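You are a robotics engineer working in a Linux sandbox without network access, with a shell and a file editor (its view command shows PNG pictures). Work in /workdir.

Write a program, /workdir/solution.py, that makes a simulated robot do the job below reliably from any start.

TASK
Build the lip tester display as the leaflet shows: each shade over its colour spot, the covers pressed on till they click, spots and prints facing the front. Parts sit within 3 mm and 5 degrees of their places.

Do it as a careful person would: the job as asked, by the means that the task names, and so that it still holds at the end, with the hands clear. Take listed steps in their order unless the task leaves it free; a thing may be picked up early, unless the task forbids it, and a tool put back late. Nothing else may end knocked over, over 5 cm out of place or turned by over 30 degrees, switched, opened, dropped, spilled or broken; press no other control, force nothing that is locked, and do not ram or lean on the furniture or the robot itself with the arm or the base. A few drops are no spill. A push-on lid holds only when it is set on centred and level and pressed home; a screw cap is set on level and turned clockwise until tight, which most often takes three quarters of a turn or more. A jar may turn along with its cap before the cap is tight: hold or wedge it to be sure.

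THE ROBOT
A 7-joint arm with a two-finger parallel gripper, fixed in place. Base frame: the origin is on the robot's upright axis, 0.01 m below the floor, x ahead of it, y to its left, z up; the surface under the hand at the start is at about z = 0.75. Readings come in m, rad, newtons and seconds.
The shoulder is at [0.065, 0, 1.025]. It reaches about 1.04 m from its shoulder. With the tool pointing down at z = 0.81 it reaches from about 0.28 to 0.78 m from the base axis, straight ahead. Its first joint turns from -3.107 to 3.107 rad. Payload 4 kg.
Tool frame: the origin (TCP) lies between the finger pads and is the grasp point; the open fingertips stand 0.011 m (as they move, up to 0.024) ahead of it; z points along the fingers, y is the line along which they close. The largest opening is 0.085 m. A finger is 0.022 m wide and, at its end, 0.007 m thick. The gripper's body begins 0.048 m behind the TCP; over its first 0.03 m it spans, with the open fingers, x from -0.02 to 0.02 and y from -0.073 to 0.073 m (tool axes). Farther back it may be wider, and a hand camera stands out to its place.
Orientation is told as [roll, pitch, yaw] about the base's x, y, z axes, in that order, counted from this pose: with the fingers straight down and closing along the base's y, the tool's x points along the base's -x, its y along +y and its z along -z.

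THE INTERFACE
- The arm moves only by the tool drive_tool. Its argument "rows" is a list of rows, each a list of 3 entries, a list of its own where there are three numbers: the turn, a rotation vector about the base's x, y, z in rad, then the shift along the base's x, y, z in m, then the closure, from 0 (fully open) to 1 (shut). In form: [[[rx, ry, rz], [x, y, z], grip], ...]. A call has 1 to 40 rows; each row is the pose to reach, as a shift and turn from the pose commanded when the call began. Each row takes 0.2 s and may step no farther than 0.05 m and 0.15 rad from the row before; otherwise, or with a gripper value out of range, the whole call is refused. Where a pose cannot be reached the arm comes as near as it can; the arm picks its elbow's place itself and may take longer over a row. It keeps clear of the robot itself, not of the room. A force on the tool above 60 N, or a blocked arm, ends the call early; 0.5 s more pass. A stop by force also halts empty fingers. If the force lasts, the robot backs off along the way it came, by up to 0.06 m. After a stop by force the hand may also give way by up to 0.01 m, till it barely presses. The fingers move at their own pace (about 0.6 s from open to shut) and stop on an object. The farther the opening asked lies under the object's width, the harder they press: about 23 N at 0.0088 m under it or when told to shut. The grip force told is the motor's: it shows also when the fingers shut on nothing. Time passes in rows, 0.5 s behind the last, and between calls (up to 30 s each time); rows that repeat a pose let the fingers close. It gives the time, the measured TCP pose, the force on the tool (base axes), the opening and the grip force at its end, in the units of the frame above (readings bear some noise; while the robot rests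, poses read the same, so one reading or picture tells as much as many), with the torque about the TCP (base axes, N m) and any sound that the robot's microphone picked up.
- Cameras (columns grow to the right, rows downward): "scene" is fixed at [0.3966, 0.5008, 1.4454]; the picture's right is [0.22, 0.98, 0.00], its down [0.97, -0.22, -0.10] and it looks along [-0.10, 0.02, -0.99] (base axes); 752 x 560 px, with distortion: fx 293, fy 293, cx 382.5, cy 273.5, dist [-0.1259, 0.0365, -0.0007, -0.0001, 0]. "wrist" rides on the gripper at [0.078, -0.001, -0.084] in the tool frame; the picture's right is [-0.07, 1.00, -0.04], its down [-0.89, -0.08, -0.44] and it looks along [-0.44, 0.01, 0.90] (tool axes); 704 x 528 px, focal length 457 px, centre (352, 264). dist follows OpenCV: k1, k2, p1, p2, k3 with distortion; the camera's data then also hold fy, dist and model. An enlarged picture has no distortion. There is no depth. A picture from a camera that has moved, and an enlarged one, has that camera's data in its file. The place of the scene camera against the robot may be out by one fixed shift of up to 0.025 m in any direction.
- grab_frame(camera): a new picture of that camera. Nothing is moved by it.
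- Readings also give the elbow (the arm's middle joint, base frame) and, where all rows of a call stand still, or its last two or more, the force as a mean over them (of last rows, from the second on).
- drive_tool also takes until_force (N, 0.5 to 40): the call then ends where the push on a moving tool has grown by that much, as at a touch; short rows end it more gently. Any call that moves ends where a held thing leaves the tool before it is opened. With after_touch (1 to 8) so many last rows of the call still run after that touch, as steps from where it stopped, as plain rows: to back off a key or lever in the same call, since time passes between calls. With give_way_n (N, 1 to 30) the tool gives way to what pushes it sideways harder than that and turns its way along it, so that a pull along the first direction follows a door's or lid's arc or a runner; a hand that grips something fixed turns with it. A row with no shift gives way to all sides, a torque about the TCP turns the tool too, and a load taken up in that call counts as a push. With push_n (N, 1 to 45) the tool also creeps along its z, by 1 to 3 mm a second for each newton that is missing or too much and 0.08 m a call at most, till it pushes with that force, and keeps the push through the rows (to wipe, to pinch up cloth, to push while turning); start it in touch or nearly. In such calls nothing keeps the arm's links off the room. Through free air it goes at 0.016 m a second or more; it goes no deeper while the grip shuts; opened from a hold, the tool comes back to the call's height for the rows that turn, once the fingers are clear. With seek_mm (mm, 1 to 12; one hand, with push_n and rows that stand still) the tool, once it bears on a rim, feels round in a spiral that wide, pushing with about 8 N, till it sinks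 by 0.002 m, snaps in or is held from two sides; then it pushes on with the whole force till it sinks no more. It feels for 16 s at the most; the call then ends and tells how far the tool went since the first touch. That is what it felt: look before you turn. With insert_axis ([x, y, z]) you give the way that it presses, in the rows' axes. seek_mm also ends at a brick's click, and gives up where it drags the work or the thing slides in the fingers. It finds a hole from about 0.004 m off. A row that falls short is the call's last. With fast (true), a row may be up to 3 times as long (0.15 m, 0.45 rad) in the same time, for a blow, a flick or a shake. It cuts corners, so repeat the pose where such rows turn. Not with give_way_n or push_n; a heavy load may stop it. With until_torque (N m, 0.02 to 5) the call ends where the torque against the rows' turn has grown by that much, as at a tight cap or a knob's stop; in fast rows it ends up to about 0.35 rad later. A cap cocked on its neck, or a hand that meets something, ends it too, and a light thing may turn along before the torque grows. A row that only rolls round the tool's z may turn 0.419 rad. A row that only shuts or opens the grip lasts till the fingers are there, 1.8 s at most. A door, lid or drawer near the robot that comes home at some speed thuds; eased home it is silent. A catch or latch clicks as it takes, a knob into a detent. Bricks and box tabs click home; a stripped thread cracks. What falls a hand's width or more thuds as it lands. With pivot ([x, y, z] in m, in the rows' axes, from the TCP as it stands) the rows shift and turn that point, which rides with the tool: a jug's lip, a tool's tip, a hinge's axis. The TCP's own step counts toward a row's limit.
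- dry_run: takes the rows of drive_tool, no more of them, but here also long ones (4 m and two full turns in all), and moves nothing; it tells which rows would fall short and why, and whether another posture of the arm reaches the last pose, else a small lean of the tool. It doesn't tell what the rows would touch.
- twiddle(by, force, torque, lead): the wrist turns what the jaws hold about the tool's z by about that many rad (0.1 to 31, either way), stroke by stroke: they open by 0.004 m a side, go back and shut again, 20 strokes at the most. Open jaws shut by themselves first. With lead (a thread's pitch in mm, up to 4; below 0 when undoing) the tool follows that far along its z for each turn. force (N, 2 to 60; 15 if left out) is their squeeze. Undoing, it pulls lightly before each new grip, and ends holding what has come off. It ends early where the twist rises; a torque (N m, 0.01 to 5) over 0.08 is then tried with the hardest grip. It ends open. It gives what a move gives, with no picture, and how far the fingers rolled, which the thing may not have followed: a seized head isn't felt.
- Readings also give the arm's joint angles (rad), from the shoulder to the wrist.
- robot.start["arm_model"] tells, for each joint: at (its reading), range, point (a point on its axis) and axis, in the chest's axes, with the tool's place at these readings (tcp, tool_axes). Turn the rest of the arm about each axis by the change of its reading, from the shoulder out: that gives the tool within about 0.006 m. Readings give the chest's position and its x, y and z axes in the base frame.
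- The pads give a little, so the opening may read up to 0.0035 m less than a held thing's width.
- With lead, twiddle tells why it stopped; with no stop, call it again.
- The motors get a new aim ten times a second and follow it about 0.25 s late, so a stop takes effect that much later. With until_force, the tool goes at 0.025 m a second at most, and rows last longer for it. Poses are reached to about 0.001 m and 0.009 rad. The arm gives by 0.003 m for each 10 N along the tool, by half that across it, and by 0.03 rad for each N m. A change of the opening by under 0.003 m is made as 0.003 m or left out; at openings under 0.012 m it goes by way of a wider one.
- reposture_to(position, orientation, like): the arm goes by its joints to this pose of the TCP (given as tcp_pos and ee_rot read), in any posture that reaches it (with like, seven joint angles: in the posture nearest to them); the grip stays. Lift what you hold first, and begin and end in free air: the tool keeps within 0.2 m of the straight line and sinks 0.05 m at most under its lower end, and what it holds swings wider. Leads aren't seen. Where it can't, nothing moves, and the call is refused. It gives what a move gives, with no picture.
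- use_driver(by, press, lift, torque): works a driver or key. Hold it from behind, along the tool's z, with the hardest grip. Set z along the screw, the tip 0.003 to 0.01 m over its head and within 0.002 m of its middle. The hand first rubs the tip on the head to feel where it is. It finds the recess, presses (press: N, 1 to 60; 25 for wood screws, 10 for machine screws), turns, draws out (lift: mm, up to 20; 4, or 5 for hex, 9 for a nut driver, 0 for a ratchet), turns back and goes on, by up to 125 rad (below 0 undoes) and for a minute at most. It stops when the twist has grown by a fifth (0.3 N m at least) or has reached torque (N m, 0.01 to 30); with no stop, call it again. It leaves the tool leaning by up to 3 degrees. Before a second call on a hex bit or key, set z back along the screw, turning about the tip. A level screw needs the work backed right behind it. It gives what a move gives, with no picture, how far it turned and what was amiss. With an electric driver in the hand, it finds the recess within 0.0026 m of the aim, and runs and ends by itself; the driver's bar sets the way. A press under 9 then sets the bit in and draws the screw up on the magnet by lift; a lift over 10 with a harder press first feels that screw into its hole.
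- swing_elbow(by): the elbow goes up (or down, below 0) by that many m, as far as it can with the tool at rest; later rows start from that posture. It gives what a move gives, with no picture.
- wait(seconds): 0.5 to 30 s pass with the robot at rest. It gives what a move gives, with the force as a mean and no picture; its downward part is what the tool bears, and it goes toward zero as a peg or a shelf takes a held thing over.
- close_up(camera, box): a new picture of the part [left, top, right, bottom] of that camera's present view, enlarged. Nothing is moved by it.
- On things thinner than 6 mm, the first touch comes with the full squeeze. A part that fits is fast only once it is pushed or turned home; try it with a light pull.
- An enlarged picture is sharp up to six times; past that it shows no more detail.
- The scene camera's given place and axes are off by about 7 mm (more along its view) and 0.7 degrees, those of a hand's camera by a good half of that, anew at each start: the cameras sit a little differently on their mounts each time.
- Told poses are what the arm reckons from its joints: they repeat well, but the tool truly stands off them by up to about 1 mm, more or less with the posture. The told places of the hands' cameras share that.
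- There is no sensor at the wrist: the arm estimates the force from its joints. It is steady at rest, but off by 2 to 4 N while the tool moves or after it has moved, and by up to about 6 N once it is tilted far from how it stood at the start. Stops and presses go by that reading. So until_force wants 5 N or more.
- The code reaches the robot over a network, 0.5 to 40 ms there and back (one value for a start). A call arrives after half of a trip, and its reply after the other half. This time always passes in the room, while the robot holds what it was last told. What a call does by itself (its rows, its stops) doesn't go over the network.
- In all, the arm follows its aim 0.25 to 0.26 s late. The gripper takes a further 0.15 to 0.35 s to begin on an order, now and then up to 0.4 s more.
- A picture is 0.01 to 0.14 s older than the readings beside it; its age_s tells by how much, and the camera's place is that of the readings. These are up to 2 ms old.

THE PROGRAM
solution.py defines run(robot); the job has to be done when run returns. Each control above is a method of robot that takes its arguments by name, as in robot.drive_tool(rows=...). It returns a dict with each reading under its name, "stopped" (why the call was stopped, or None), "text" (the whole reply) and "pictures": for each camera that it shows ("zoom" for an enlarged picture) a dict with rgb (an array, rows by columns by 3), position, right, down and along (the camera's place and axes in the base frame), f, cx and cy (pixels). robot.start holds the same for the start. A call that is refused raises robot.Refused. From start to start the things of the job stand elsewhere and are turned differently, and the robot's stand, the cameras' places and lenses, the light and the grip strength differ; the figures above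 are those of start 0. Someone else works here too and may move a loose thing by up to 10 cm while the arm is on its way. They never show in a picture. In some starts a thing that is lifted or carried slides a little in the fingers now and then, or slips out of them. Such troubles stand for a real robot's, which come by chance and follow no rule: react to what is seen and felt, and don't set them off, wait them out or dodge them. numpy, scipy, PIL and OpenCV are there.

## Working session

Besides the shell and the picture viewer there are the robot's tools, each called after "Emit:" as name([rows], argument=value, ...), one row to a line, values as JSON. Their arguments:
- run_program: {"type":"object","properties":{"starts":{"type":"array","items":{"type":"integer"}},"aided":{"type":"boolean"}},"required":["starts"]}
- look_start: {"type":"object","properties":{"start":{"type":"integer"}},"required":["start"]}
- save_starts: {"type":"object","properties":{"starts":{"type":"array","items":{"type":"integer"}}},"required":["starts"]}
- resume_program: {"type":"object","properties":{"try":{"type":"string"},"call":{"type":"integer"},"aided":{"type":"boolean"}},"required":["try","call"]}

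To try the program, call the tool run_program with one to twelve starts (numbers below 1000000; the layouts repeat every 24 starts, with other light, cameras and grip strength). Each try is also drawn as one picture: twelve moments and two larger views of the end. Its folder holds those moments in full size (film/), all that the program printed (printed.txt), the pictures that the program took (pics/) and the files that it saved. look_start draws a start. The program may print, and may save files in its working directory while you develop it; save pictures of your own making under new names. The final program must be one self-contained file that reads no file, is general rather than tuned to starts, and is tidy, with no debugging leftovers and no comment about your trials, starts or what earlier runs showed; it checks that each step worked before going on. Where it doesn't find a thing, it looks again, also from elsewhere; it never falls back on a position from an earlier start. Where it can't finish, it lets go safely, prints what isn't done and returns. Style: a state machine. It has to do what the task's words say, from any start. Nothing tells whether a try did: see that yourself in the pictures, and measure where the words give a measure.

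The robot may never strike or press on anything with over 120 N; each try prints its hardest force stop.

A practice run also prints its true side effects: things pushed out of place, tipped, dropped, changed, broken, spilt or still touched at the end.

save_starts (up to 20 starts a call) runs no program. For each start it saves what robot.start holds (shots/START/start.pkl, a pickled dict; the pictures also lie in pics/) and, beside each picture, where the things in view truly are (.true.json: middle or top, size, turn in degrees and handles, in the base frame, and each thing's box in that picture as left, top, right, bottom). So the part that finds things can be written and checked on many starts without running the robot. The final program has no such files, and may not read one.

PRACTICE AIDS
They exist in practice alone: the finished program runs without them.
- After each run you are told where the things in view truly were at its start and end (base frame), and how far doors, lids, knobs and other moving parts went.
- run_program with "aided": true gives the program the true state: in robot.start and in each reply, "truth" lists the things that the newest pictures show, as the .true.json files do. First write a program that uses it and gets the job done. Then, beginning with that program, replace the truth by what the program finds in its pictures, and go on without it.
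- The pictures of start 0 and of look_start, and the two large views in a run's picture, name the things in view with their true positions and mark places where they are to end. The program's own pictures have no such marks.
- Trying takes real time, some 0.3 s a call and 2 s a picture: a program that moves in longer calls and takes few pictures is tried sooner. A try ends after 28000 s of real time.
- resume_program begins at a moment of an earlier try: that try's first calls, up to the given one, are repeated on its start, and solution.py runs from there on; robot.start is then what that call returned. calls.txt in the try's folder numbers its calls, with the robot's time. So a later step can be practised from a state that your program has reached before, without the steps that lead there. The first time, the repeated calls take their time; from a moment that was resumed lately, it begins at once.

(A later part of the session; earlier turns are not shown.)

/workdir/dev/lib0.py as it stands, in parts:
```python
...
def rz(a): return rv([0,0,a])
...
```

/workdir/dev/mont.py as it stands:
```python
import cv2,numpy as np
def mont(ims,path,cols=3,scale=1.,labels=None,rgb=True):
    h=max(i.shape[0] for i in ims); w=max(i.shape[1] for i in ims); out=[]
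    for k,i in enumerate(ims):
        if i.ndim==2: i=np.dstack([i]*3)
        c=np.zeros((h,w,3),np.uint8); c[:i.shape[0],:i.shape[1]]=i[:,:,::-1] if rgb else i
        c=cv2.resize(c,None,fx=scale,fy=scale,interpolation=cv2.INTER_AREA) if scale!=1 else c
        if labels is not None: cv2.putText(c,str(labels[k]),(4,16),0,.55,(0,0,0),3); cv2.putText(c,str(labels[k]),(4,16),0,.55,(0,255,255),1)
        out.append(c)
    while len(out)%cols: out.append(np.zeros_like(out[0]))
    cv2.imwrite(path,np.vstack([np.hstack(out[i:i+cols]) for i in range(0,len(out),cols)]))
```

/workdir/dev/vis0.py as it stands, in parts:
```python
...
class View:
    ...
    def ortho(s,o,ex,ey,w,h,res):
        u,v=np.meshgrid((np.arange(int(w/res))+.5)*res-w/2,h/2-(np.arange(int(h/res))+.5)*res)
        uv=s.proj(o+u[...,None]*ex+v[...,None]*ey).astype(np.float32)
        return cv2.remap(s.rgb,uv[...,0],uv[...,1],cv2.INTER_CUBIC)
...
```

Emit:
run_program(starts=[24,25,26,27,28,29,30,31,32,33,34,35], aided=true)

```text
start 24: the program ran to its end; ended at 52 s after 46 calls; force stops 0; side effects: none; picture: runs/011_start24/film.png
truly, at the start (base frame, m): display base middle [0.51, 0.435, 0.762], turned 121.0 degrees; stepped side panel middle [0.403, 0.659, 0.801], turned -145.0 degrees; stepped side panel middle [0.37, 0.635, 0.801], turned -145.0 degrees; lipstick bar middle [0.259, 0.578, 0.759], turned 128.0 degrees; gloss bar middle [0.134, 0.546, 0.759], turned 124.0 degrees; header card middle [0.435, 0.681, 0.86], turned 125.0 degrees; price strip middle [0.338, 0.613, 0.775], turned -55.0 degrees; matt lipstick middle [0.822, 0.253, 0.785], turned 54.0 degrees; matt lipstick middle [0.704, 0.302, 0.785], turned -123.0 degrees; matt lipstick middle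 [0.61, 0.481, 0.785], turned -76.0 degrees; matt lipstick middle [0.656, 0.404, 0.785], turned -149.0 degrees; sealed lip gloss middle [0.608, 0.249, 0.798], turned -54.0 degrees; sealed lip gloss middle [0.639, 0.218, 0.798], turned -14.0 degrees; sealed lip gloss middle [0.671, 0.187, 0.798], turned -74.0 degrees; sealed lip gloss middle [0.577, 0.28, 0.798], turned -83.0 degrees; wand cup middle [0.414, 0.336, 0.783], turned 60.0 degrees
truly, at the end (base frame, m): display base middle [0.51, 0.435, 0.762], turned 121.0 degrees; stepped side panel middle [0.403, 0.659, 0.801], turned -145.0 degrees; stepped side panel middle [0.37, 0.635, 0.801], turned -145.0 degrees; lipstick bar middle [0.259, 0.578, 0.759], turned 128.0 degrees; gloss bar middle [0.134, 0.546, 0.759], turned 124.0 degrees; header card middle [0.435, 0.681, 0.86], turned 125.0 degrees; price strip middle [0.338, 0.613, 0.775], turned -55.0 degrees; matt lipstick middle [0.822, 0.253, 0.785], turned 54.0 degrees; matt lipstick middle [0.704, 0.302, 0.785], turned -123.0 degrees; matt lipstick middle [0.61, 0.481, 0.785], turned -76.0 degrees; matt lipstick middle [0.656, 0.404, 0.785], turned -149.0 degrees; sealed lip gloss middle [0.608, 0.249, 0.798], turned -54.0 degrees; sealed lip gloss middle [0.639, 0.218, 0.798], turned -14.0 degrees; sealed lip gloss middle [0.671, 0.187, 0.798], turned -74.0 degrees; sealed lip gloss middle [0.577, 0.28, 0.798], turned -83.0 degrees; wand cup middle [0.414, 0.336, 0.783], turned 60.0 degrees
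skip base 1.6 0.1
skip base -1.3 0.55

start 25: the program ran to its end; ended at 55 s after 46 calls; force stops 0; side effects: none; picture: runs/011_start25/film.png
truly, at the start (base frame, m): display base middle [0.465, 0.456, 0.756], turned -151.0 degrees; stepped side panel middle [0.37, 0.717, 0.796], turned -148.0 degrees; stepped side panel middle [0.335, 0.695, 0.796], turned -148.0 degrees; lipstick bar middle [0.233, 0.605, 0.753], turned 138.0 degrees; gloss bar middle [0.196, 0.526, 0.753], turned 127.0 degrees; header card middle [0.404, 0.738, 0.856], turned 122.0 degrees; price strip middle [0.301, 0.674, 0.769], turned -58.0 degrees; matt lipstick middle [0.398, 0.261, 0.779], turned 104.0 degrees; matt lipstick middle [0.718, 0.3, 0.779], turned 4.0 degrees; matt lipstick middle [0.507, 0.134, 0.779], turned -166.0 degrees; matt lipstick middle [0.643, 0.388, 0.779], turned 64.0 degrees; sealed lip gloss middle [0.66, 0.213, 0.793], turned -116.0 degrees; sealed lip gloss middle [0.636, 0.251, 0.793], turned 167.0 degrees; sealed lip gloss middle [0.684, 0.175, 0.793], turned 35.0 degrees; sealed lip gloss middle [0.611, 0.289, 0.793], turned 109.0 degrees; wand cup middle [0.46, 0.125, 0.777], turned -81.0 degrees
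truly, at the end (base frame, m): display base middle [0.465, 0.456, 0.756], turned -151.0 degrees; stepped side panel middle [0.37, 0.717, 0.796], turned -148.0 degrees; stepped side panel middle [0.335, 0.695, 0.796], turned -148.0 degrees; lipstick bar middle [0.233, 0.605, 0.753], turned 138.0 degrees; gloss bar middle [0.196, 0.526, 0.753], turned 127.0 degrees; header card middle [0.404, 0.738, 0.856], turned 122.0 degrees; price strip middle [0.301, 0.674, 0.769], turned -58.0 degrees; matt lipstick middle [0.398, 0.261, 0.779], turned 104.0 degrees; matt lipstick middle [0.718, 0.3, 0.779], turned 4.0 degrees; matt lipstick middle [0.643, 0.388, 0.779], turned 64.0 degrees; sealed lip gloss middle [0.66, 0.213, 0.793], turned -116.0 degrees; sealed lip gloss middle [0.636, 0.251, 0.793], turned 167.0 degrees; sealed lip gloss middle [0.684, 0.175, 0.793], turned 35.0 degrees; sealed lip gloss middle [0.611, 0.289, 0.793], turned 109.0 degrees; lipstick cover middle [0.521, 0.312, 0.755], turned -83.0 degrees; lipstick cover middle [0.531, 0.166, 0.784], turned -113.0 degrees
skip base 1.6 0.1
skip base -1.3 0.55

start 26: the program ran to its end; ended at 58 s after 52 calls; force stops 0; side effects: none; picture: runs/011_start26/film.png
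truly, at the start (base frame, m): display base middle [0.438, 0.402, 0.745], turned 130.0 degrees; stepped side panel middle [0.37, 0.704, 0.784], turned -143.0 degrees; stepped side panel middle [0.337, 0.679, 0.784], turned -143.0 degrees; lipstick bar middle [0.18, 0.574, 0.742], turned -55.0 degrees; gloss bar middle [0.26, 0.602, 0.742], turned -58.0 degrees; header card middle [0.401, 0.727, 0.843], turned 127.0 degrees; price strip middle [0.306, 0.656, 0.758], turned -53.0 degrees; matt lipstick middle [0.331, 0.325, 0.768], turned -28.0 degrees; matt lipstick middle [0.549, 0.086, 0.768], turned -179.0 degrees; matt lipstick middle [0.713, 0.18, 0.768], turned 35.0 degrees; matt lipstick middle [0.552, 0.532, 0.768], turned -44.0 degrees; sealed lip gloss middle [0.644, 0.309, 0.781], turned -78.0 degrees; sealed lip gloss middle [0.708, 0.248, 0.781], turned -167.0 degrees; sealed lip gloss middle [0.612, 0.339, 0.781], turned -42.0 degrees; sealed lip gloss middle [0.676, 0.278, 0.781], turned 93.0 degrees; wand cup middle [0.561, 0.488, 0.766], turned -77.0 degrees
truly, at the end (base frame, m): display base middle [0.438, 0.402, 0.745], turned 130.0 degrees; stepped side panel middle [0.37, 0.704, 0.784], turned -143.0 degrees; stepped side panel middle [0.337, 0.679, 0.784], turned -143.0 degrees; lipstick bar middle [0.18, 0.574, 0.742], turned -55.0 degrees; gloss bar middle [0.26, 0.602, 0.742], turned -58.0 degrees; header card middle [0.401, 0.727, 0.843], turned 127.0 degrees; price strip middle [0.306, 0.656, 0.758], turned -53.0 degrees; matt lipstick middle [0.331, 0.325, 0.768], turned -28.0 degrees; matt lipstick middle [0.549, 0.086, 0.768], turned -179.0 degrees; matt lipstick middle [0.713, 0.18, 0.768], turned 35.0 degrees; matt lipstick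 middle [0.552, 0.532, 0.768], turned -44.0 degrees; sealed lip gloss middle [0.644, 0.309, 0.781], turned -78.0 degrees; sealed lip gloss middle [0.708, 0.248, 0.781], turned -167.0 degrees; sealed lip gloss middle [0.612, 0.339, 0.781], turned -42.0 degrees; sealed lip gloss middle [0.676, 0.278, 0.781], turned 93.0 degrees; wand cup middle [0.561, 0.488, 0.766], turned -77.0 degrees

start 27: the program ran to its end; ended at 64 s after 52 calls; force stops 0; side effects: none; picture: runs/011_start27/film.png
truly, at the start (base frame, m): display base middle [0.609, 0.066, 0.744], turned 108.0 degrees; stepped side panel middle [0.625, 0.304, 0.779], turned -179.0 degrees; stepped side panel middle [0.588, 0.303, 0.779], turned -179.0 degrees; lipstick bar middle [0.471, 0.357, 0.741], turned 87.0 degrees; gloss bar middle [0.329, 0.363, 0.741], turned -97.0 degrees; header card middle [0.66, 0.305, 0.833], turned 91.0 degrees; price strip middle [0.552, 0.302, 0.755], turned -89.0 degrees; matt lipstick middle [0.353, -0.12, 0.765], turned -126.0 degrees; matt lipstick middle [0.392, 0.106, 0.765], turned -20.0 degrees; matt lipstick middle [0.383, -0.186, 0.765], turned 44.0 degrees; matt lipstick middle [0.442, 0.132, 0.765], turned -178.0 degrees; sealed lip gloss middle [0.554, -0.25, 0.776], turned -146.0 degrees; sealed lip gloss middle [0.577, -0.173, 0.776], turned -94.0 degrees; sealed lip gloss middle [0.565, -0.211, 0.776], turned 155.0 degrees; sealed lip gloss middle [0.588, -0.134, 0.776], turned -168.0 degrees; wand cup middle [0.667, -0.199, 0.763], turned -91.0 degrees
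truly, at the end (base frame, m): display base middle [0.609, 0.066, 0.744], turned 108.0 degrees; stepped side panel middle [0.625, 0.304, 0.779], turned -179.0 degrees; stepped side panel middle [0.588, 0.303, 0.779], turned -179.0 degrees; lipstick bar middle [0.471, 0.357, 0.741], turned 87.0 degrees; gloss bar middle [0.329, 0.363, 0.741], turned -97.0 degrees; header card middle [0.66, 0.305, 0.833], turned 91.0 degrees; price strip middle [0.552, 0.302, 0.755], turned -89.0 degrees; matt lipstick middle [0.353, -0.12, 0.765], turned -126.0 degrees; matt lipstick middle [0.392, 0.106, 0.765], turned -20.0 degrees; matt lipstick middle [0.383, -0.186, 0.765], turned 44.0 degrees; matt lipstick middle [0.442, 0.132, 0.765], turned -178.0 degrees; sealed lip gloss middle [0.554, -0.25, 0.776], turned -146.0 degrees; sealed lip gloss middle [0.577, -0.173, 0.776], turned -94.0 degrees; sealed lip gloss middle [0.565, -0.211, 0.776], turned 155.0 degrees; sealed lip gloss middle [0.588, -0.134, 0.776], turned -168.0 degrees; wand cup middle [0.667, -0.199, 0.763], turned -91.0 degrees

start 28: the program ran to its end; ended at 61 s after 52 calls; force stops 0; side effects: none; picture: runs/011_start28/film.png
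truly, at the start (base frame, m): display base middle [0.307, 0.462, 0.758], turned 52.0 degrees; stepped side panel middle [0.222, 0.733, 0.794], turned 56.0 degrees; stepped side panel middle [0.201, 0.702, 0.794], turned -124.0 degrees; lipstick bar middle [0.087, 0.53, 0.755], turned 140.0 degrees; gloss bar middle [0.118, 0.613, 0.755], turned -56.0 degrees; header card middle [0.242, 0.763, 0.848], turned 146.0 degrees; price strip middle [0.181, 0.672, 0.77], turned -34.0 degrees; matt lipstick middle [0.516, 0.139, 0.779], turned 1.0 degrees; matt lipstick middle [0.396, 0.614, 0.779], turned -134.0 degrees; matt lipstick middle [0.471, 0.546, 0.779], turned -112.0 degrees; matt lipstick middle [0.345, 0.215, 0.779], turned 34.0 degrees; sealed lip gloss middle [0.469, 0.373, 0.791], turned 36.0 degrees; sealed lip gloss middle [0.429, 0.382, 0.791], turned 160.0 degrees; sealed lip gloss middle [0.509, 0.364, 0.791], turned 52.0 degrees; sealed lip gloss middle [0.548, 0.354, 0.791], turned -56.0 degrees; wand cup middle [0.689, 0.392, 0.777], turned -139.0 degrees
truly, at the end (base frame, m): display base middle [0.307, 0.462, 0.758], turned 52.0 degrees; stepped side panel middle [0.222, 0.733, 0.794], turned 56.0 degrees; stepped side panel middle [0.201, 0.702, 0.794], turned -124.0 degrees; lipstick bar middle [0.087, 0.53, 0.755], turned 140.0 degrees; gloss bar middle [0.118, 0.613, 0.755], turned -56.0 degrees; header card middle [0.242, 0.763, 0.848], turned 146.0 degrees; price strip middle [0.181, 0.672, 0.77], turned -34.0 degrees; matt lipstick middle [0.516, 0.139, 0.779], turned 1.0 degrees; matt lipstick middle [0.396, 0.614, 0.779], turned -134.0 degrees; matt lipstick middle [0.471, 0.546, 0.779], turned -112.0 degrees; matt lipstick middle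 [0.345, 0.215, 0.779], turned 34.0 degrees; sealed lip gloss middle [0.469, 0.373, 0.791], turned 36.0 degrees; sealed lip gloss middle [0.429, 0.382, 0.791], turned 160.0 degrees; sealed lip gloss middle [0.509, 0.364, 0.791], turned 52.0 degrees; sealed lip gloss middle [0.548, 0.354, 0.791], turned -56.0 degrees; wand cup middle [0.689, 0.392, 0.777], turned -139.0 degrees

start 29: the program ran to its end; ended at 55 s after 46 calls; force stops 0; side effects: none; picture: runs/011_start29/film.png
truly, at the start (base frame, m): display base middle [0.334, 0.566, 0.749], turned -134.0 degrees; stepped side panel middle [0.217, 0.789, 0.785], turned -133.0 degrees; stepped side panel middle [0.191, 0.762, 0.785], turned -133.0 degrees; lipstick bar middle [0.129, 0.651, 0.746], turned 158.0 degrees; gloss bar middle [0.043, 0.583, 0.746], turned 155.0 degrees; header card middle [0.242, 0.815, 0.839], turned 137.0 degrees; price strip middle [0.167, 0.736, 0.761], turned -43.0 degrees; matt lipstick middle [0.437, 0.336, 0.77], turned 112.0 degrees; matt lipstick middle [0.381, 0.31, 0.77], turned 148.0 degrees; matt lipstick middle [0.399, 0.258, 0.77], turned 136.0 degrees; matt lipstick middle [0.569, 0.541, 0.77], turned -102.0 degrees; sealed lip gloss middle [0.584, 0.436, 0.782], turned 44.0 degrees; sealed lip gloss middle [0.53, 0.497, 0.782], turned 69.0 degrees; sealed lip gloss middle [0.557, 0.467, 0.782], turned 87.0 degrees; sealed lip gloss middle [0.503, 0.527, 0.782], turned -42.0 degrees; wand cup middle [0.271, 0.369, 0.768], turned 28.0 degrees
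truly, at the end (base frame, m): display base middle [0.334, 0.566, 0.749], turned -134.0 degrees; stepped side panel middle [0.217, 0.789, 0.785], turned -133.0 degrees; stepped side panel middle [0.191, 0.762, 0.785], turned -133.0 degrees; lipstick bar middle [0.129, 0.651, 0.746], turned 158.0 degrees; gloss bar middle [0.043, 0.583, 0.746], turned 155.0 degrees; header card middle [0.242, 0.815, 0.839], turned 137.0 degrees; price strip middle [0.167, 0.736, 0.761], turned -43.0 degrees; matt lipstick middle [0.437, 0.336, 0.77], turned 112.0 degrees; matt lipstick middle [0.381, 0.31, 0.77], turned 148.0 degrees; matt lipstick middle [0.399, 0.258, 0.77], turned 136.0 degrees; matt lipstick middle [0.569, 0.541, 0.77], turned -102.0 degrees; sealed lip gloss middle [0.584, 0.436, 0.782], turned 44.0 degrees; sealed lip gloss middle [0.53, 0.497, 0.782], turned 69.0 degrees; sealed lip gloss middle [0.557, 0.467, 0.782], turned 87.0 degrees; sealed lip gloss middle [0.503, 0.527, 0.782], turned -42.0 degrees; wand cup middle [0.271, 0.369, 0.768], turned 28.0 degrees
skip base 1.6 0.1
skip base -1.3 0.55

start 30: the program ran to its end; ended at 59 s after 52 calls; force stops 0; side effects: none; picture: runs/011_start30/film.png
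truly, at the start (base frame, m): display base middle [0.496, 0.337, 0.761], turned -179.0 degrees; stepped side panel middle [0.613, 0.604, 0.799], turned -144.0 degrees; stepped side panel middle [0.581, 0.58, 0.799], turned 36.0 degrees; lipstick bar middle [0.337, 0.609, 0.758], turned 98.0 degrees; gloss bar middle [0.445, 0.578, 0.758], turned -63.0 degrees; header card middle [0.643, 0.626, 0.855], turned 126.0 degrees; price strip middle [0.551, 0.558, 0.774], turned -54.0 degrees; matt lipstick middle [0.474, 0.142, 0.783], turned 170.0 degrees; matt lipstick middle [0.7, 0.267, 0.783], turned 147.0 degrees; matt lipstick middle [0.712, 0.216, 0.783], turned -178.0 degrees; matt lipstick middle [0.523, -0.012, 0.783], turned -7.0 degrees; sealed lip gloss middle [0.715, 0.088, 0.796], turned -1.0 degrees; sealed lip gloss middle [0.726, 0.047, 0.796], turned -142.0 degrees; sealed lip gloss middle [0.704, 0.129, 0.796], turned -135.0 degrees; sealed lip gloss middle [0.737, 0.006, 0.796], turned 30.0 degrees; wand cup middle [0.567, 0.195, 0.781], turned -4.0 degrees
truly, at the end (base frame, m): display base middle [0.496, 0.337, 0.761], turned -179.0 degrees; stepped side panel middle [0.613, 0.604, 0.799], turned -144.0 degrees; stepped side panel middle [0.581, 0.58, 0.799], turned 36.0 degrees; lipstick bar middle [0.337, 0.609, 0.758], turned 98.0 degrees; gloss bar middle [0.445, 0.578, 0.758], turned -63.0 degrees; header card middle [0.643, 0.626, 0.855], turned 126.0 degrees; price strip middle [0.551, 0.558, 0.774], turned -54.0 degrees; matt lipstick middle [0.474, 0.142, 0.783], turned 170.0 degrees; matt lipstick middle [0.7, 0.267, 0.783], turned 147.0 degrees; matt lipstick middle [0.712, 0.216, 0.783], turned -178.0 degrees; matt lipstick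 middle [0.523, -0.012, 0.783], turned -7.0 degrees; sealed lip gloss middle [0.715, 0.088, 0.796], turned -1.0 degrees; sealed lip gloss middle [0.726, 0.047, 0.796], turned -142.0 degrees; sealed lip gloss middle [0.704, 0.129, 0.796], turned -135.0 degrees; sealed lip gloss middle [0.737, 0.006, 0.796], turned 30.0 degrees; wand cup middle [0.567, 0.195, 0.781], turned -4.0 degrees

start 31: the program ran to its end; ended at 54 s after 52 calls; force stops 0; side effects: none; picture: runs/011_start31/film.png
truly, at the start (base frame, m): display base middle [0.415, 0.444, 0.751], turned -50.0 degrees; stepped side panel middle [0.31, 0.686, 0.791], turned -152.0 degrees; stepped side panel middle [0.274, 0.666, 0.791], turned -152.0 degrees; lipstick bar middle [0.164, 0.442, 0.748], turned -63.0 degrees; gloss bar middle [0.186, 0.586, 0.748], turned 133.0 degrees; header card middle [0.345, 0.705, 0.851], turned 118.0 degrees; price strip middle [0.239, 0.648, 0.764], turned -62.0 degrees; matt lipstick middle [0.537, 0.477, 0.774], turned 72.0 degrees; matt lipstick middle [0.406, 0.248, 0.774], turned -23.0 degrees; matt lipstick middle [0.407, 0.096, 0.774], turned 14.0 degrees; matt lipstick middle [0.323, 0.294, 0.774], turned 52.0 degrees; sealed lip gloss middle [0.555, 0.3, 0.788], turned -132.0 degrees; sealed lip gloss middle [0.583, 0.265, 0.788], turned 99.0 degrees; sealed lip gloss middle [0.639, 0.194, 0.788], turned -58.0 degrees; sealed lip gloss middle [0.611, 0.229, 0.788], turned -76.0 degrees; wand cup middle [0.674, 0.245, 0.772], turned 97.0 degrees
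truly, at the end (base frame, m): display base middle [0.415, 0.444, 0.751], turned -50.0 degrees; stepped side panel middle [0.31, 0.686, 0.791], turned -152.0 degrees; stepped side panel middle [0.274, 0.666, 0.791], turned -152.0 degrees; lipstick bar middle [0.164, 0.442, 0.748], turned -63.0 degrees; gloss bar middle [0.186, 0.586, 0.748], turned 133.0 degrees; header card middle [0.345, 0.705, 0.851], turned 118.0 degrees; price strip middle [0.239, 0.648, 0.764], turned -62.0 degrees; matt lipstick middle [0.537, 0.477, 0.774], turned 72.0 degrees; matt lipstick middle [0.406, 0.248, 0.774], turned -23.0 degrees; matt lipstick middle [0.407, 0.096, 0.774], turned 14.0 degrees; matt lipstick middle [0.323, 0.294, 0.774], turned 52.0 degrees; sealed lip gloss middle [0.555, 0.3, 0.788], turned -132.0 degrees; sealed lip gloss middle [0.583, 0.265, 0.788], turned 99.0 degrees; sealed lip gloss middle [0.639, 0.194, 0.788], turned -58.0 degrees; sealed lip gloss middle [0.611, 0.229, 0.788], turned -76.0 degrees; wand cup middle [0.674, 0.245, 0.772], turned 97.0 degrees

start 32: the program ran to its end; ended at 61 s after 52 calls; force stops 0; side effects: none; picture: runs/011_start32/film.png
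truly, at the start (base frame, m): display base middle [0.423, 0.406, 0.753], turned -54.0 degrees; stepped side panel middle [0.354, 0.673, 0.793], turned -139.0 degrees; stepped side panel middle [0.322, 0.645, 0.793], turned -139.0 degrees; lipstick bar middle [0.263, 0.33, 0.749], turned 130.0 degrees; gloss bar middle [0.146, 0.573, 0.749], turned 103.0 degrees; header card middle [0.384, 0.699, 0.853], turned 131.0 degrees; price strip middle [0.292, 0.619, 0.766], turned -49.0 degrees; matt lipstick middle [0.368, 0.142, 0.776], turned -160.0 degrees; matt lipstick middle [0.47, 0.575, 0.776], turned 103.0 degrees; matt lipstick middle [0.4, 0.207, 0.776], turned 9.0 degrees; matt lipstick middle [0.513, 0.527, 0.776], turned 56.0 degrees; sealed lip gloss middle [0.669, 0.193, 0.789], turned -29.0 degrees; sealed lip gloss middle [0.639, 0.228, 0.789], turned 92.0 degrees; sealed lip gloss middle [0.61, 0.262, 0.789], turned 147.0 degrees; sealed lip gloss middle [0.58, 0.296, 0.789], turned -120.0 degrees; wand cup middle [0.569, 0.505, 0.774], turned -26.0 degrees
truly, at the end (base frame, m): display base middle [0.423, 0.406, 0.753], turned -54.0 degrees; stepped side panel middle [0.354, 0.673, 0.793], turned -139.0 degrees; stepped side panel middle [0.322, 0.645, 0.793], turned -139.0 degrees; lipstick bar middle [0.263, 0.33, 0.749], turned 130.0 degrees; gloss bar middle [0.146, 0.573, 0.749], turned 103.0 degrees; header card middle [0.384, 0.699, 0.853], turned 131.0 degrees; price strip middle [0.292, 0.619, 0.766], turned -49.0 degrees; matt lipstick middle [0.368, 0.142, 0.776], turned -160.0 degrees; matt lipstick middle [0.47, 0.575, 0.776], turned 103.0 degrees; matt lipstick middle [0.4, 0.207, 0.776], turned 9.0 degrees; matt lipstick middle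 [0.513, 0.527, 0.776], turned 56.0 degrees; sealed lip gloss middle [0.61, 0.262, 0.789], turned 147.0 degrees; sealed lip gloss middle [0.58, 0.296, 0.789], turned -120.0 degrees; wand cup middle [0.569, 0.505, 0.774], turned -26.0 degrees; lipstick cover middle [0.559, 0.157, 0.767], turned -52.0 degrees; lipstick cover middle [0.51, 0.227, 0.767], turned -26.0 degrees

start 33: the program ran to its end; ended at 54 s after 46 calls; force stops 0; side effects: none; picture: runs/011_start33/film.png
truly, at the start (base frame, m): display base middle [0.378, 0.554, 0.762], turned 33.0 degrees; stepped side panel middle [0.163, 0.772, 0.798], turned -134.0 degrees; stepped side panel middle [0.136, 0.744, 0.798], turned -134.0 degrees; lipstick bar middle [-0.016, 0.599, 0.759], turned 132.0 degrees; gloss bar middle [0.075, 0.628, 0.759], turned -41.0 degrees; header card middle [0.188, 0.798, 0.854], turned 136.0 degrees; price strip middle [0.111, 0.718, 0.774], turned -44.0 degrees; matt lipstick middle [0.441, 0.451, 0.783], turned -45.0 degrees; matt lipstick middle [0.421, 0.212, 0.783], turned -129.0 degrees; matt lipstick middle [0.361, 0.294, 0.783], turned 70.0 degrees; matt lipstick middle [0.652, 0.367, 0.783], turned 114.0 degrees; sealed lip gloss middle [0.545, 0.409, 0.795], turned -66.0 degrees; sealed lip gloss middle [0.57, 0.376, 0.795], turned -124.0 degrees; sealed lip gloss middle [0.594, 0.342, 0.795], turned 177.0 degrees; sealed lip gloss middle [0.52, 0.442, 0.795], turned -18.0 degrees; wand cup middle [0.297, 0.381, 0.781], turned 57.0 degrees
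truly, at the end (base frame, m): display base middle [0.378, 0.554, 0.762], turned 33.0 degrees; stepped side panel middle [0.163, 0.772, 0.798], turned -134.0 degrees; stepped side panel middle [0.136, 0.744, 0.798], turned -134.0 degrees; lipstick bar middle [-0.016, 0.599, 0.759], turned 132.0 degrees; gloss bar middle [0.075, 0.628, 0.759], turned -41.0 degrees; header card middle [0.188, 0.798, 0.854], turned 136.0 degrees; price strip middle [0.111, 0.718, 0.774], turned -44.0 degrees; matt lipstick middle [0.441, 0.451, 0.783], turned -45.0 degrees; matt lipstick middle [0.421, 0.212, 0.783], turned -129.0 degrees; matt lipstick middle [0.361, 0.294, 0.783], turned 70.0 degrees; matt lipstick middle [0.652, 0.367, 0.783], turned 114.0 degrees; sealed lip gloss middle [0.545, 0.409, 0.795], turned -66.0 degrees; sealed lip gloss middle [0.57, 0.376, 0.795], turned -124.0 degrees; sealed lip gloss middle [0.594, 0.342, 0.795], turned 177.0 degrees; sealed lip gloss middle [0.52, 0.442, 0.795], turned -18.0 degrees; wand cup middle [0.297, 0.381, 0.781], turned 57.0 degrees
skip base 1.6 0.1
skip base -1.3 0.55

start 34: the program ran to its end; ended at 60 s after 52 calls; force stops 0; side effects: none; picture: runs/011_start34/film.png
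truly, at the start (base frame, m): display base middle [0.38, 0.425, 0.754], turned 49.0 degrees; stepped side panel middle [0.287, 0.685, 0.793], turned -134.0 degrees; stepped side panel middle [0.258, 0.655, 0.793], turned -134.0 degrees; lipstick bar middle [0.162, 0.566, 0.75], turned 145.0 degrees; gloss bar middle [0.099, 0.491, 0.75], turned 131.0 degrees; header card middle [0.315, 0.714, 0.854], turned 136.0 degrees; price strip middle [0.23, 0.626, 0.767], turned -44.0 degrees; matt lipstick middle [0.648, 0.417, 0.777], turned 64.0 degrees; matt lipstick middle [0.395, 0.247, 0.777], turned -154.0 degrees; matt lipstick middle [0.703, 0.378, 0.777], turned 97.0 degrees; matt lipstick middle [0.445, 0.597, 0.777], turned 13.0 degrees; sealed lip gloss middle [0.611, 0.33, 0.79], turned -117.0 degrees; sealed lip gloss middle [0.646, 0.303, 0.79], turned -166.0 degrees; sealed lip gloss middle [0.682, 0.275, 0.79], turned -96.0 degrees; sealed lip gloss middle [0.575, 0.358, 0.79], turned 18.0 degrees; wand cup middle [0.61, 0.45, 0.775], turned -152.0 degrees
truly, at the end (base frame, m): display base middle [0.38, 0.425, 0.754], turned 49.0 degrees; stepped side panel middle [0.287, 0.685, 0.793], turned -134.0 degrees; stepped side panel middle [0.258, 0.655, 0.793], turned -134.0 degrees; lipstick bar middle [0.162, 0.566, 0.75], turned 145.0 degrees; gloss bar middle [0.099, 0.491, 0.75], turned 131.0 degrees; header card middle [0.315, 0.714, 0.854], turned 136.0 degrees; price strip middle [0.23, 0.626, 0.767], turned -44.0 degrees; matt lipstick middle [0.648, 0.417, 0.777], turned 64.0 degrees; matt lipstick middle [0.395, 0.247, 0.777], turned -154.0 degrees; matt lipstick middle [0.703, 0.378, 0.777], turned 97.0 degrees; matt lipstick middle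 [0.445, 0.597, 0.777], turned 13.0 degrees; sealed lip gloss middle [0.575, 0.358, 0.79], turned 18.0 degrees; wand cup middle [0.61, 0.45, 0.775], turned -152.0 degrees; lipstick cover middle [0.494, 0.274, 0.768], turned 153.0 degrees; lipstick cover middle [0.544, 0.229, 0.782], turned -89.0 degrees; tester block middle [0.589, 0.265, 0.749], turned -38.0 degrees

start 35: the program ran to its end; ended at 58 s after 52 calls; force stops 0; side effects: none; picture: runs/011_start35/film.png
truly, at the start (base frame, m): display base middle [0.326, 0.475, 0.754], turned -36.0 degrees; stepped side panel middle [0.171, 0.692, 0.794], turned -131.0 degrees; stepped side panel middle [0.143, 0.661, 0.794], turned -131.0 degrees; lipstick bar middle [0.016, 0.55, 0.751], turned 136.0 degrees; gloss bar middle [0.204, 0.312, 0.751], turned 149.0 degrees; header card middle [0.197, 0.722, 0.854], turned 139.0 degrees; price strip middle [0.117, 0.631, 0.767], turned -41.0 degrees; matt lipstick middle [0.438, 0.188, 0.777], turned -106.0 degrees; matt lipstick middle [0.143, 0.462, 0.777], turned 102.0 degrees; matt lipstick middle [0.366, 0.249, 0.777], turned 167.0 degrees; matt lipstick middle [0.398, 0.21, 0.777], turned 153.0 degrees; sealed lip gloss middle [0.532, 0.357, 0.791], turned -74.0 degrees; sealed lip gloss middle [0.497, 0.387, 0.791], turned 174.0 degrees; sealed lip gloss middle [0.6, 0.298, 0.791], turned -123.0 degrees; sealed lip gloss middle [0.566, 0.328, 0.791], turned 30.0 degrees; wand cup middle [0.314, 0.309, 0.775], turned 167.0 degrees
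truly, at the end (base frame, m): display base middle [0.326, 0.475, 0.754], turned -36.0 degrees; stepped side panel middle [0.171, 0.692, 0.794], turned -131.0 degrees; stepped side panel middle [0.143, 0.661, 0.794], turned -131.0 degrees; lipstick bar middle [0.016, 0.55, 0.751], turned 136.0 degrees; gloss bar middle [0.204, 0.312, 0.751], turned 149.0 degrees; header card middle [0.197, 0.722, 0.854], turned 139.0 degrees; price strip middle [0.117, 0.631, 0.767], turned -41.0 degrees; matt lipstick middle [0.438, 0.188, 0.777], turned -106.0 degrees; matt lipstick middle [0.143, 0.462, 0.777], turned 102.0 degrees; matt lipstick middle [0.366, 0.249, 0.777], turned 167.0 degrees; matt lipstick middle [0.398, 0.21, 0.777], turned 153.0 degrees; sealed lip gloss middle [0.532, 0.357, 0.791], turned -74.0 degrees; sealed lip gloss middle [0.497, 0.387, 0.791], turned 174.0 degrees; sealed lip gloss middle [0.6, 0.298, 0.791], turned -123.0 degrees; sealed lip gloss middle [0.566, 0.328, 0.791], turned 30.0 degrees; wand cup middle [0.314, 0.309, 0.775], turned 167.0 degrees
```

```bash
cd /workdir/dev && cat > t4.py <<'E'
from vis0 import *
ims=[]
for n in (24,27,28,30,32,35):
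    P,T=pickle.load(open(f'/workdir/runs/011_start{n}/views.pkl','rb')); V=[View(p) for p in P if p['tag']=='survey']
    z=T[0]['foot_top_z'][0]+.02; c=np.array(T[0]['centre']); az=np.arctan2(c[1],c[0]-.06); R=rz(az-np.pi/2); o=np.array([.06,0,z])+R[:,1]*.58
    res=.0018; w,h=1.35,.8
    u,v=np.meshgrid((np.arange(int(w/res))+.5)*res-w/2,h/2-(np.arange(int(h/res))+.5)*res); G=o+u[...,None]*R[:,0]+v[...,None]*R[:,1]
    k=np.argmin([np.linalg.norm(G[...,:2]-x.p[:2],axis=2) for x in V],0); O=np.array([x.ortho(o,R[:,0],R[:,1],w,h,res) for x in V])
    ims.append(np.take_along_axis(O,k[None,...,None],0)[0])
mont(ims,'/workdir/pics/a.png',2)
E
python3 t4.py
```

```text
(no output)
```

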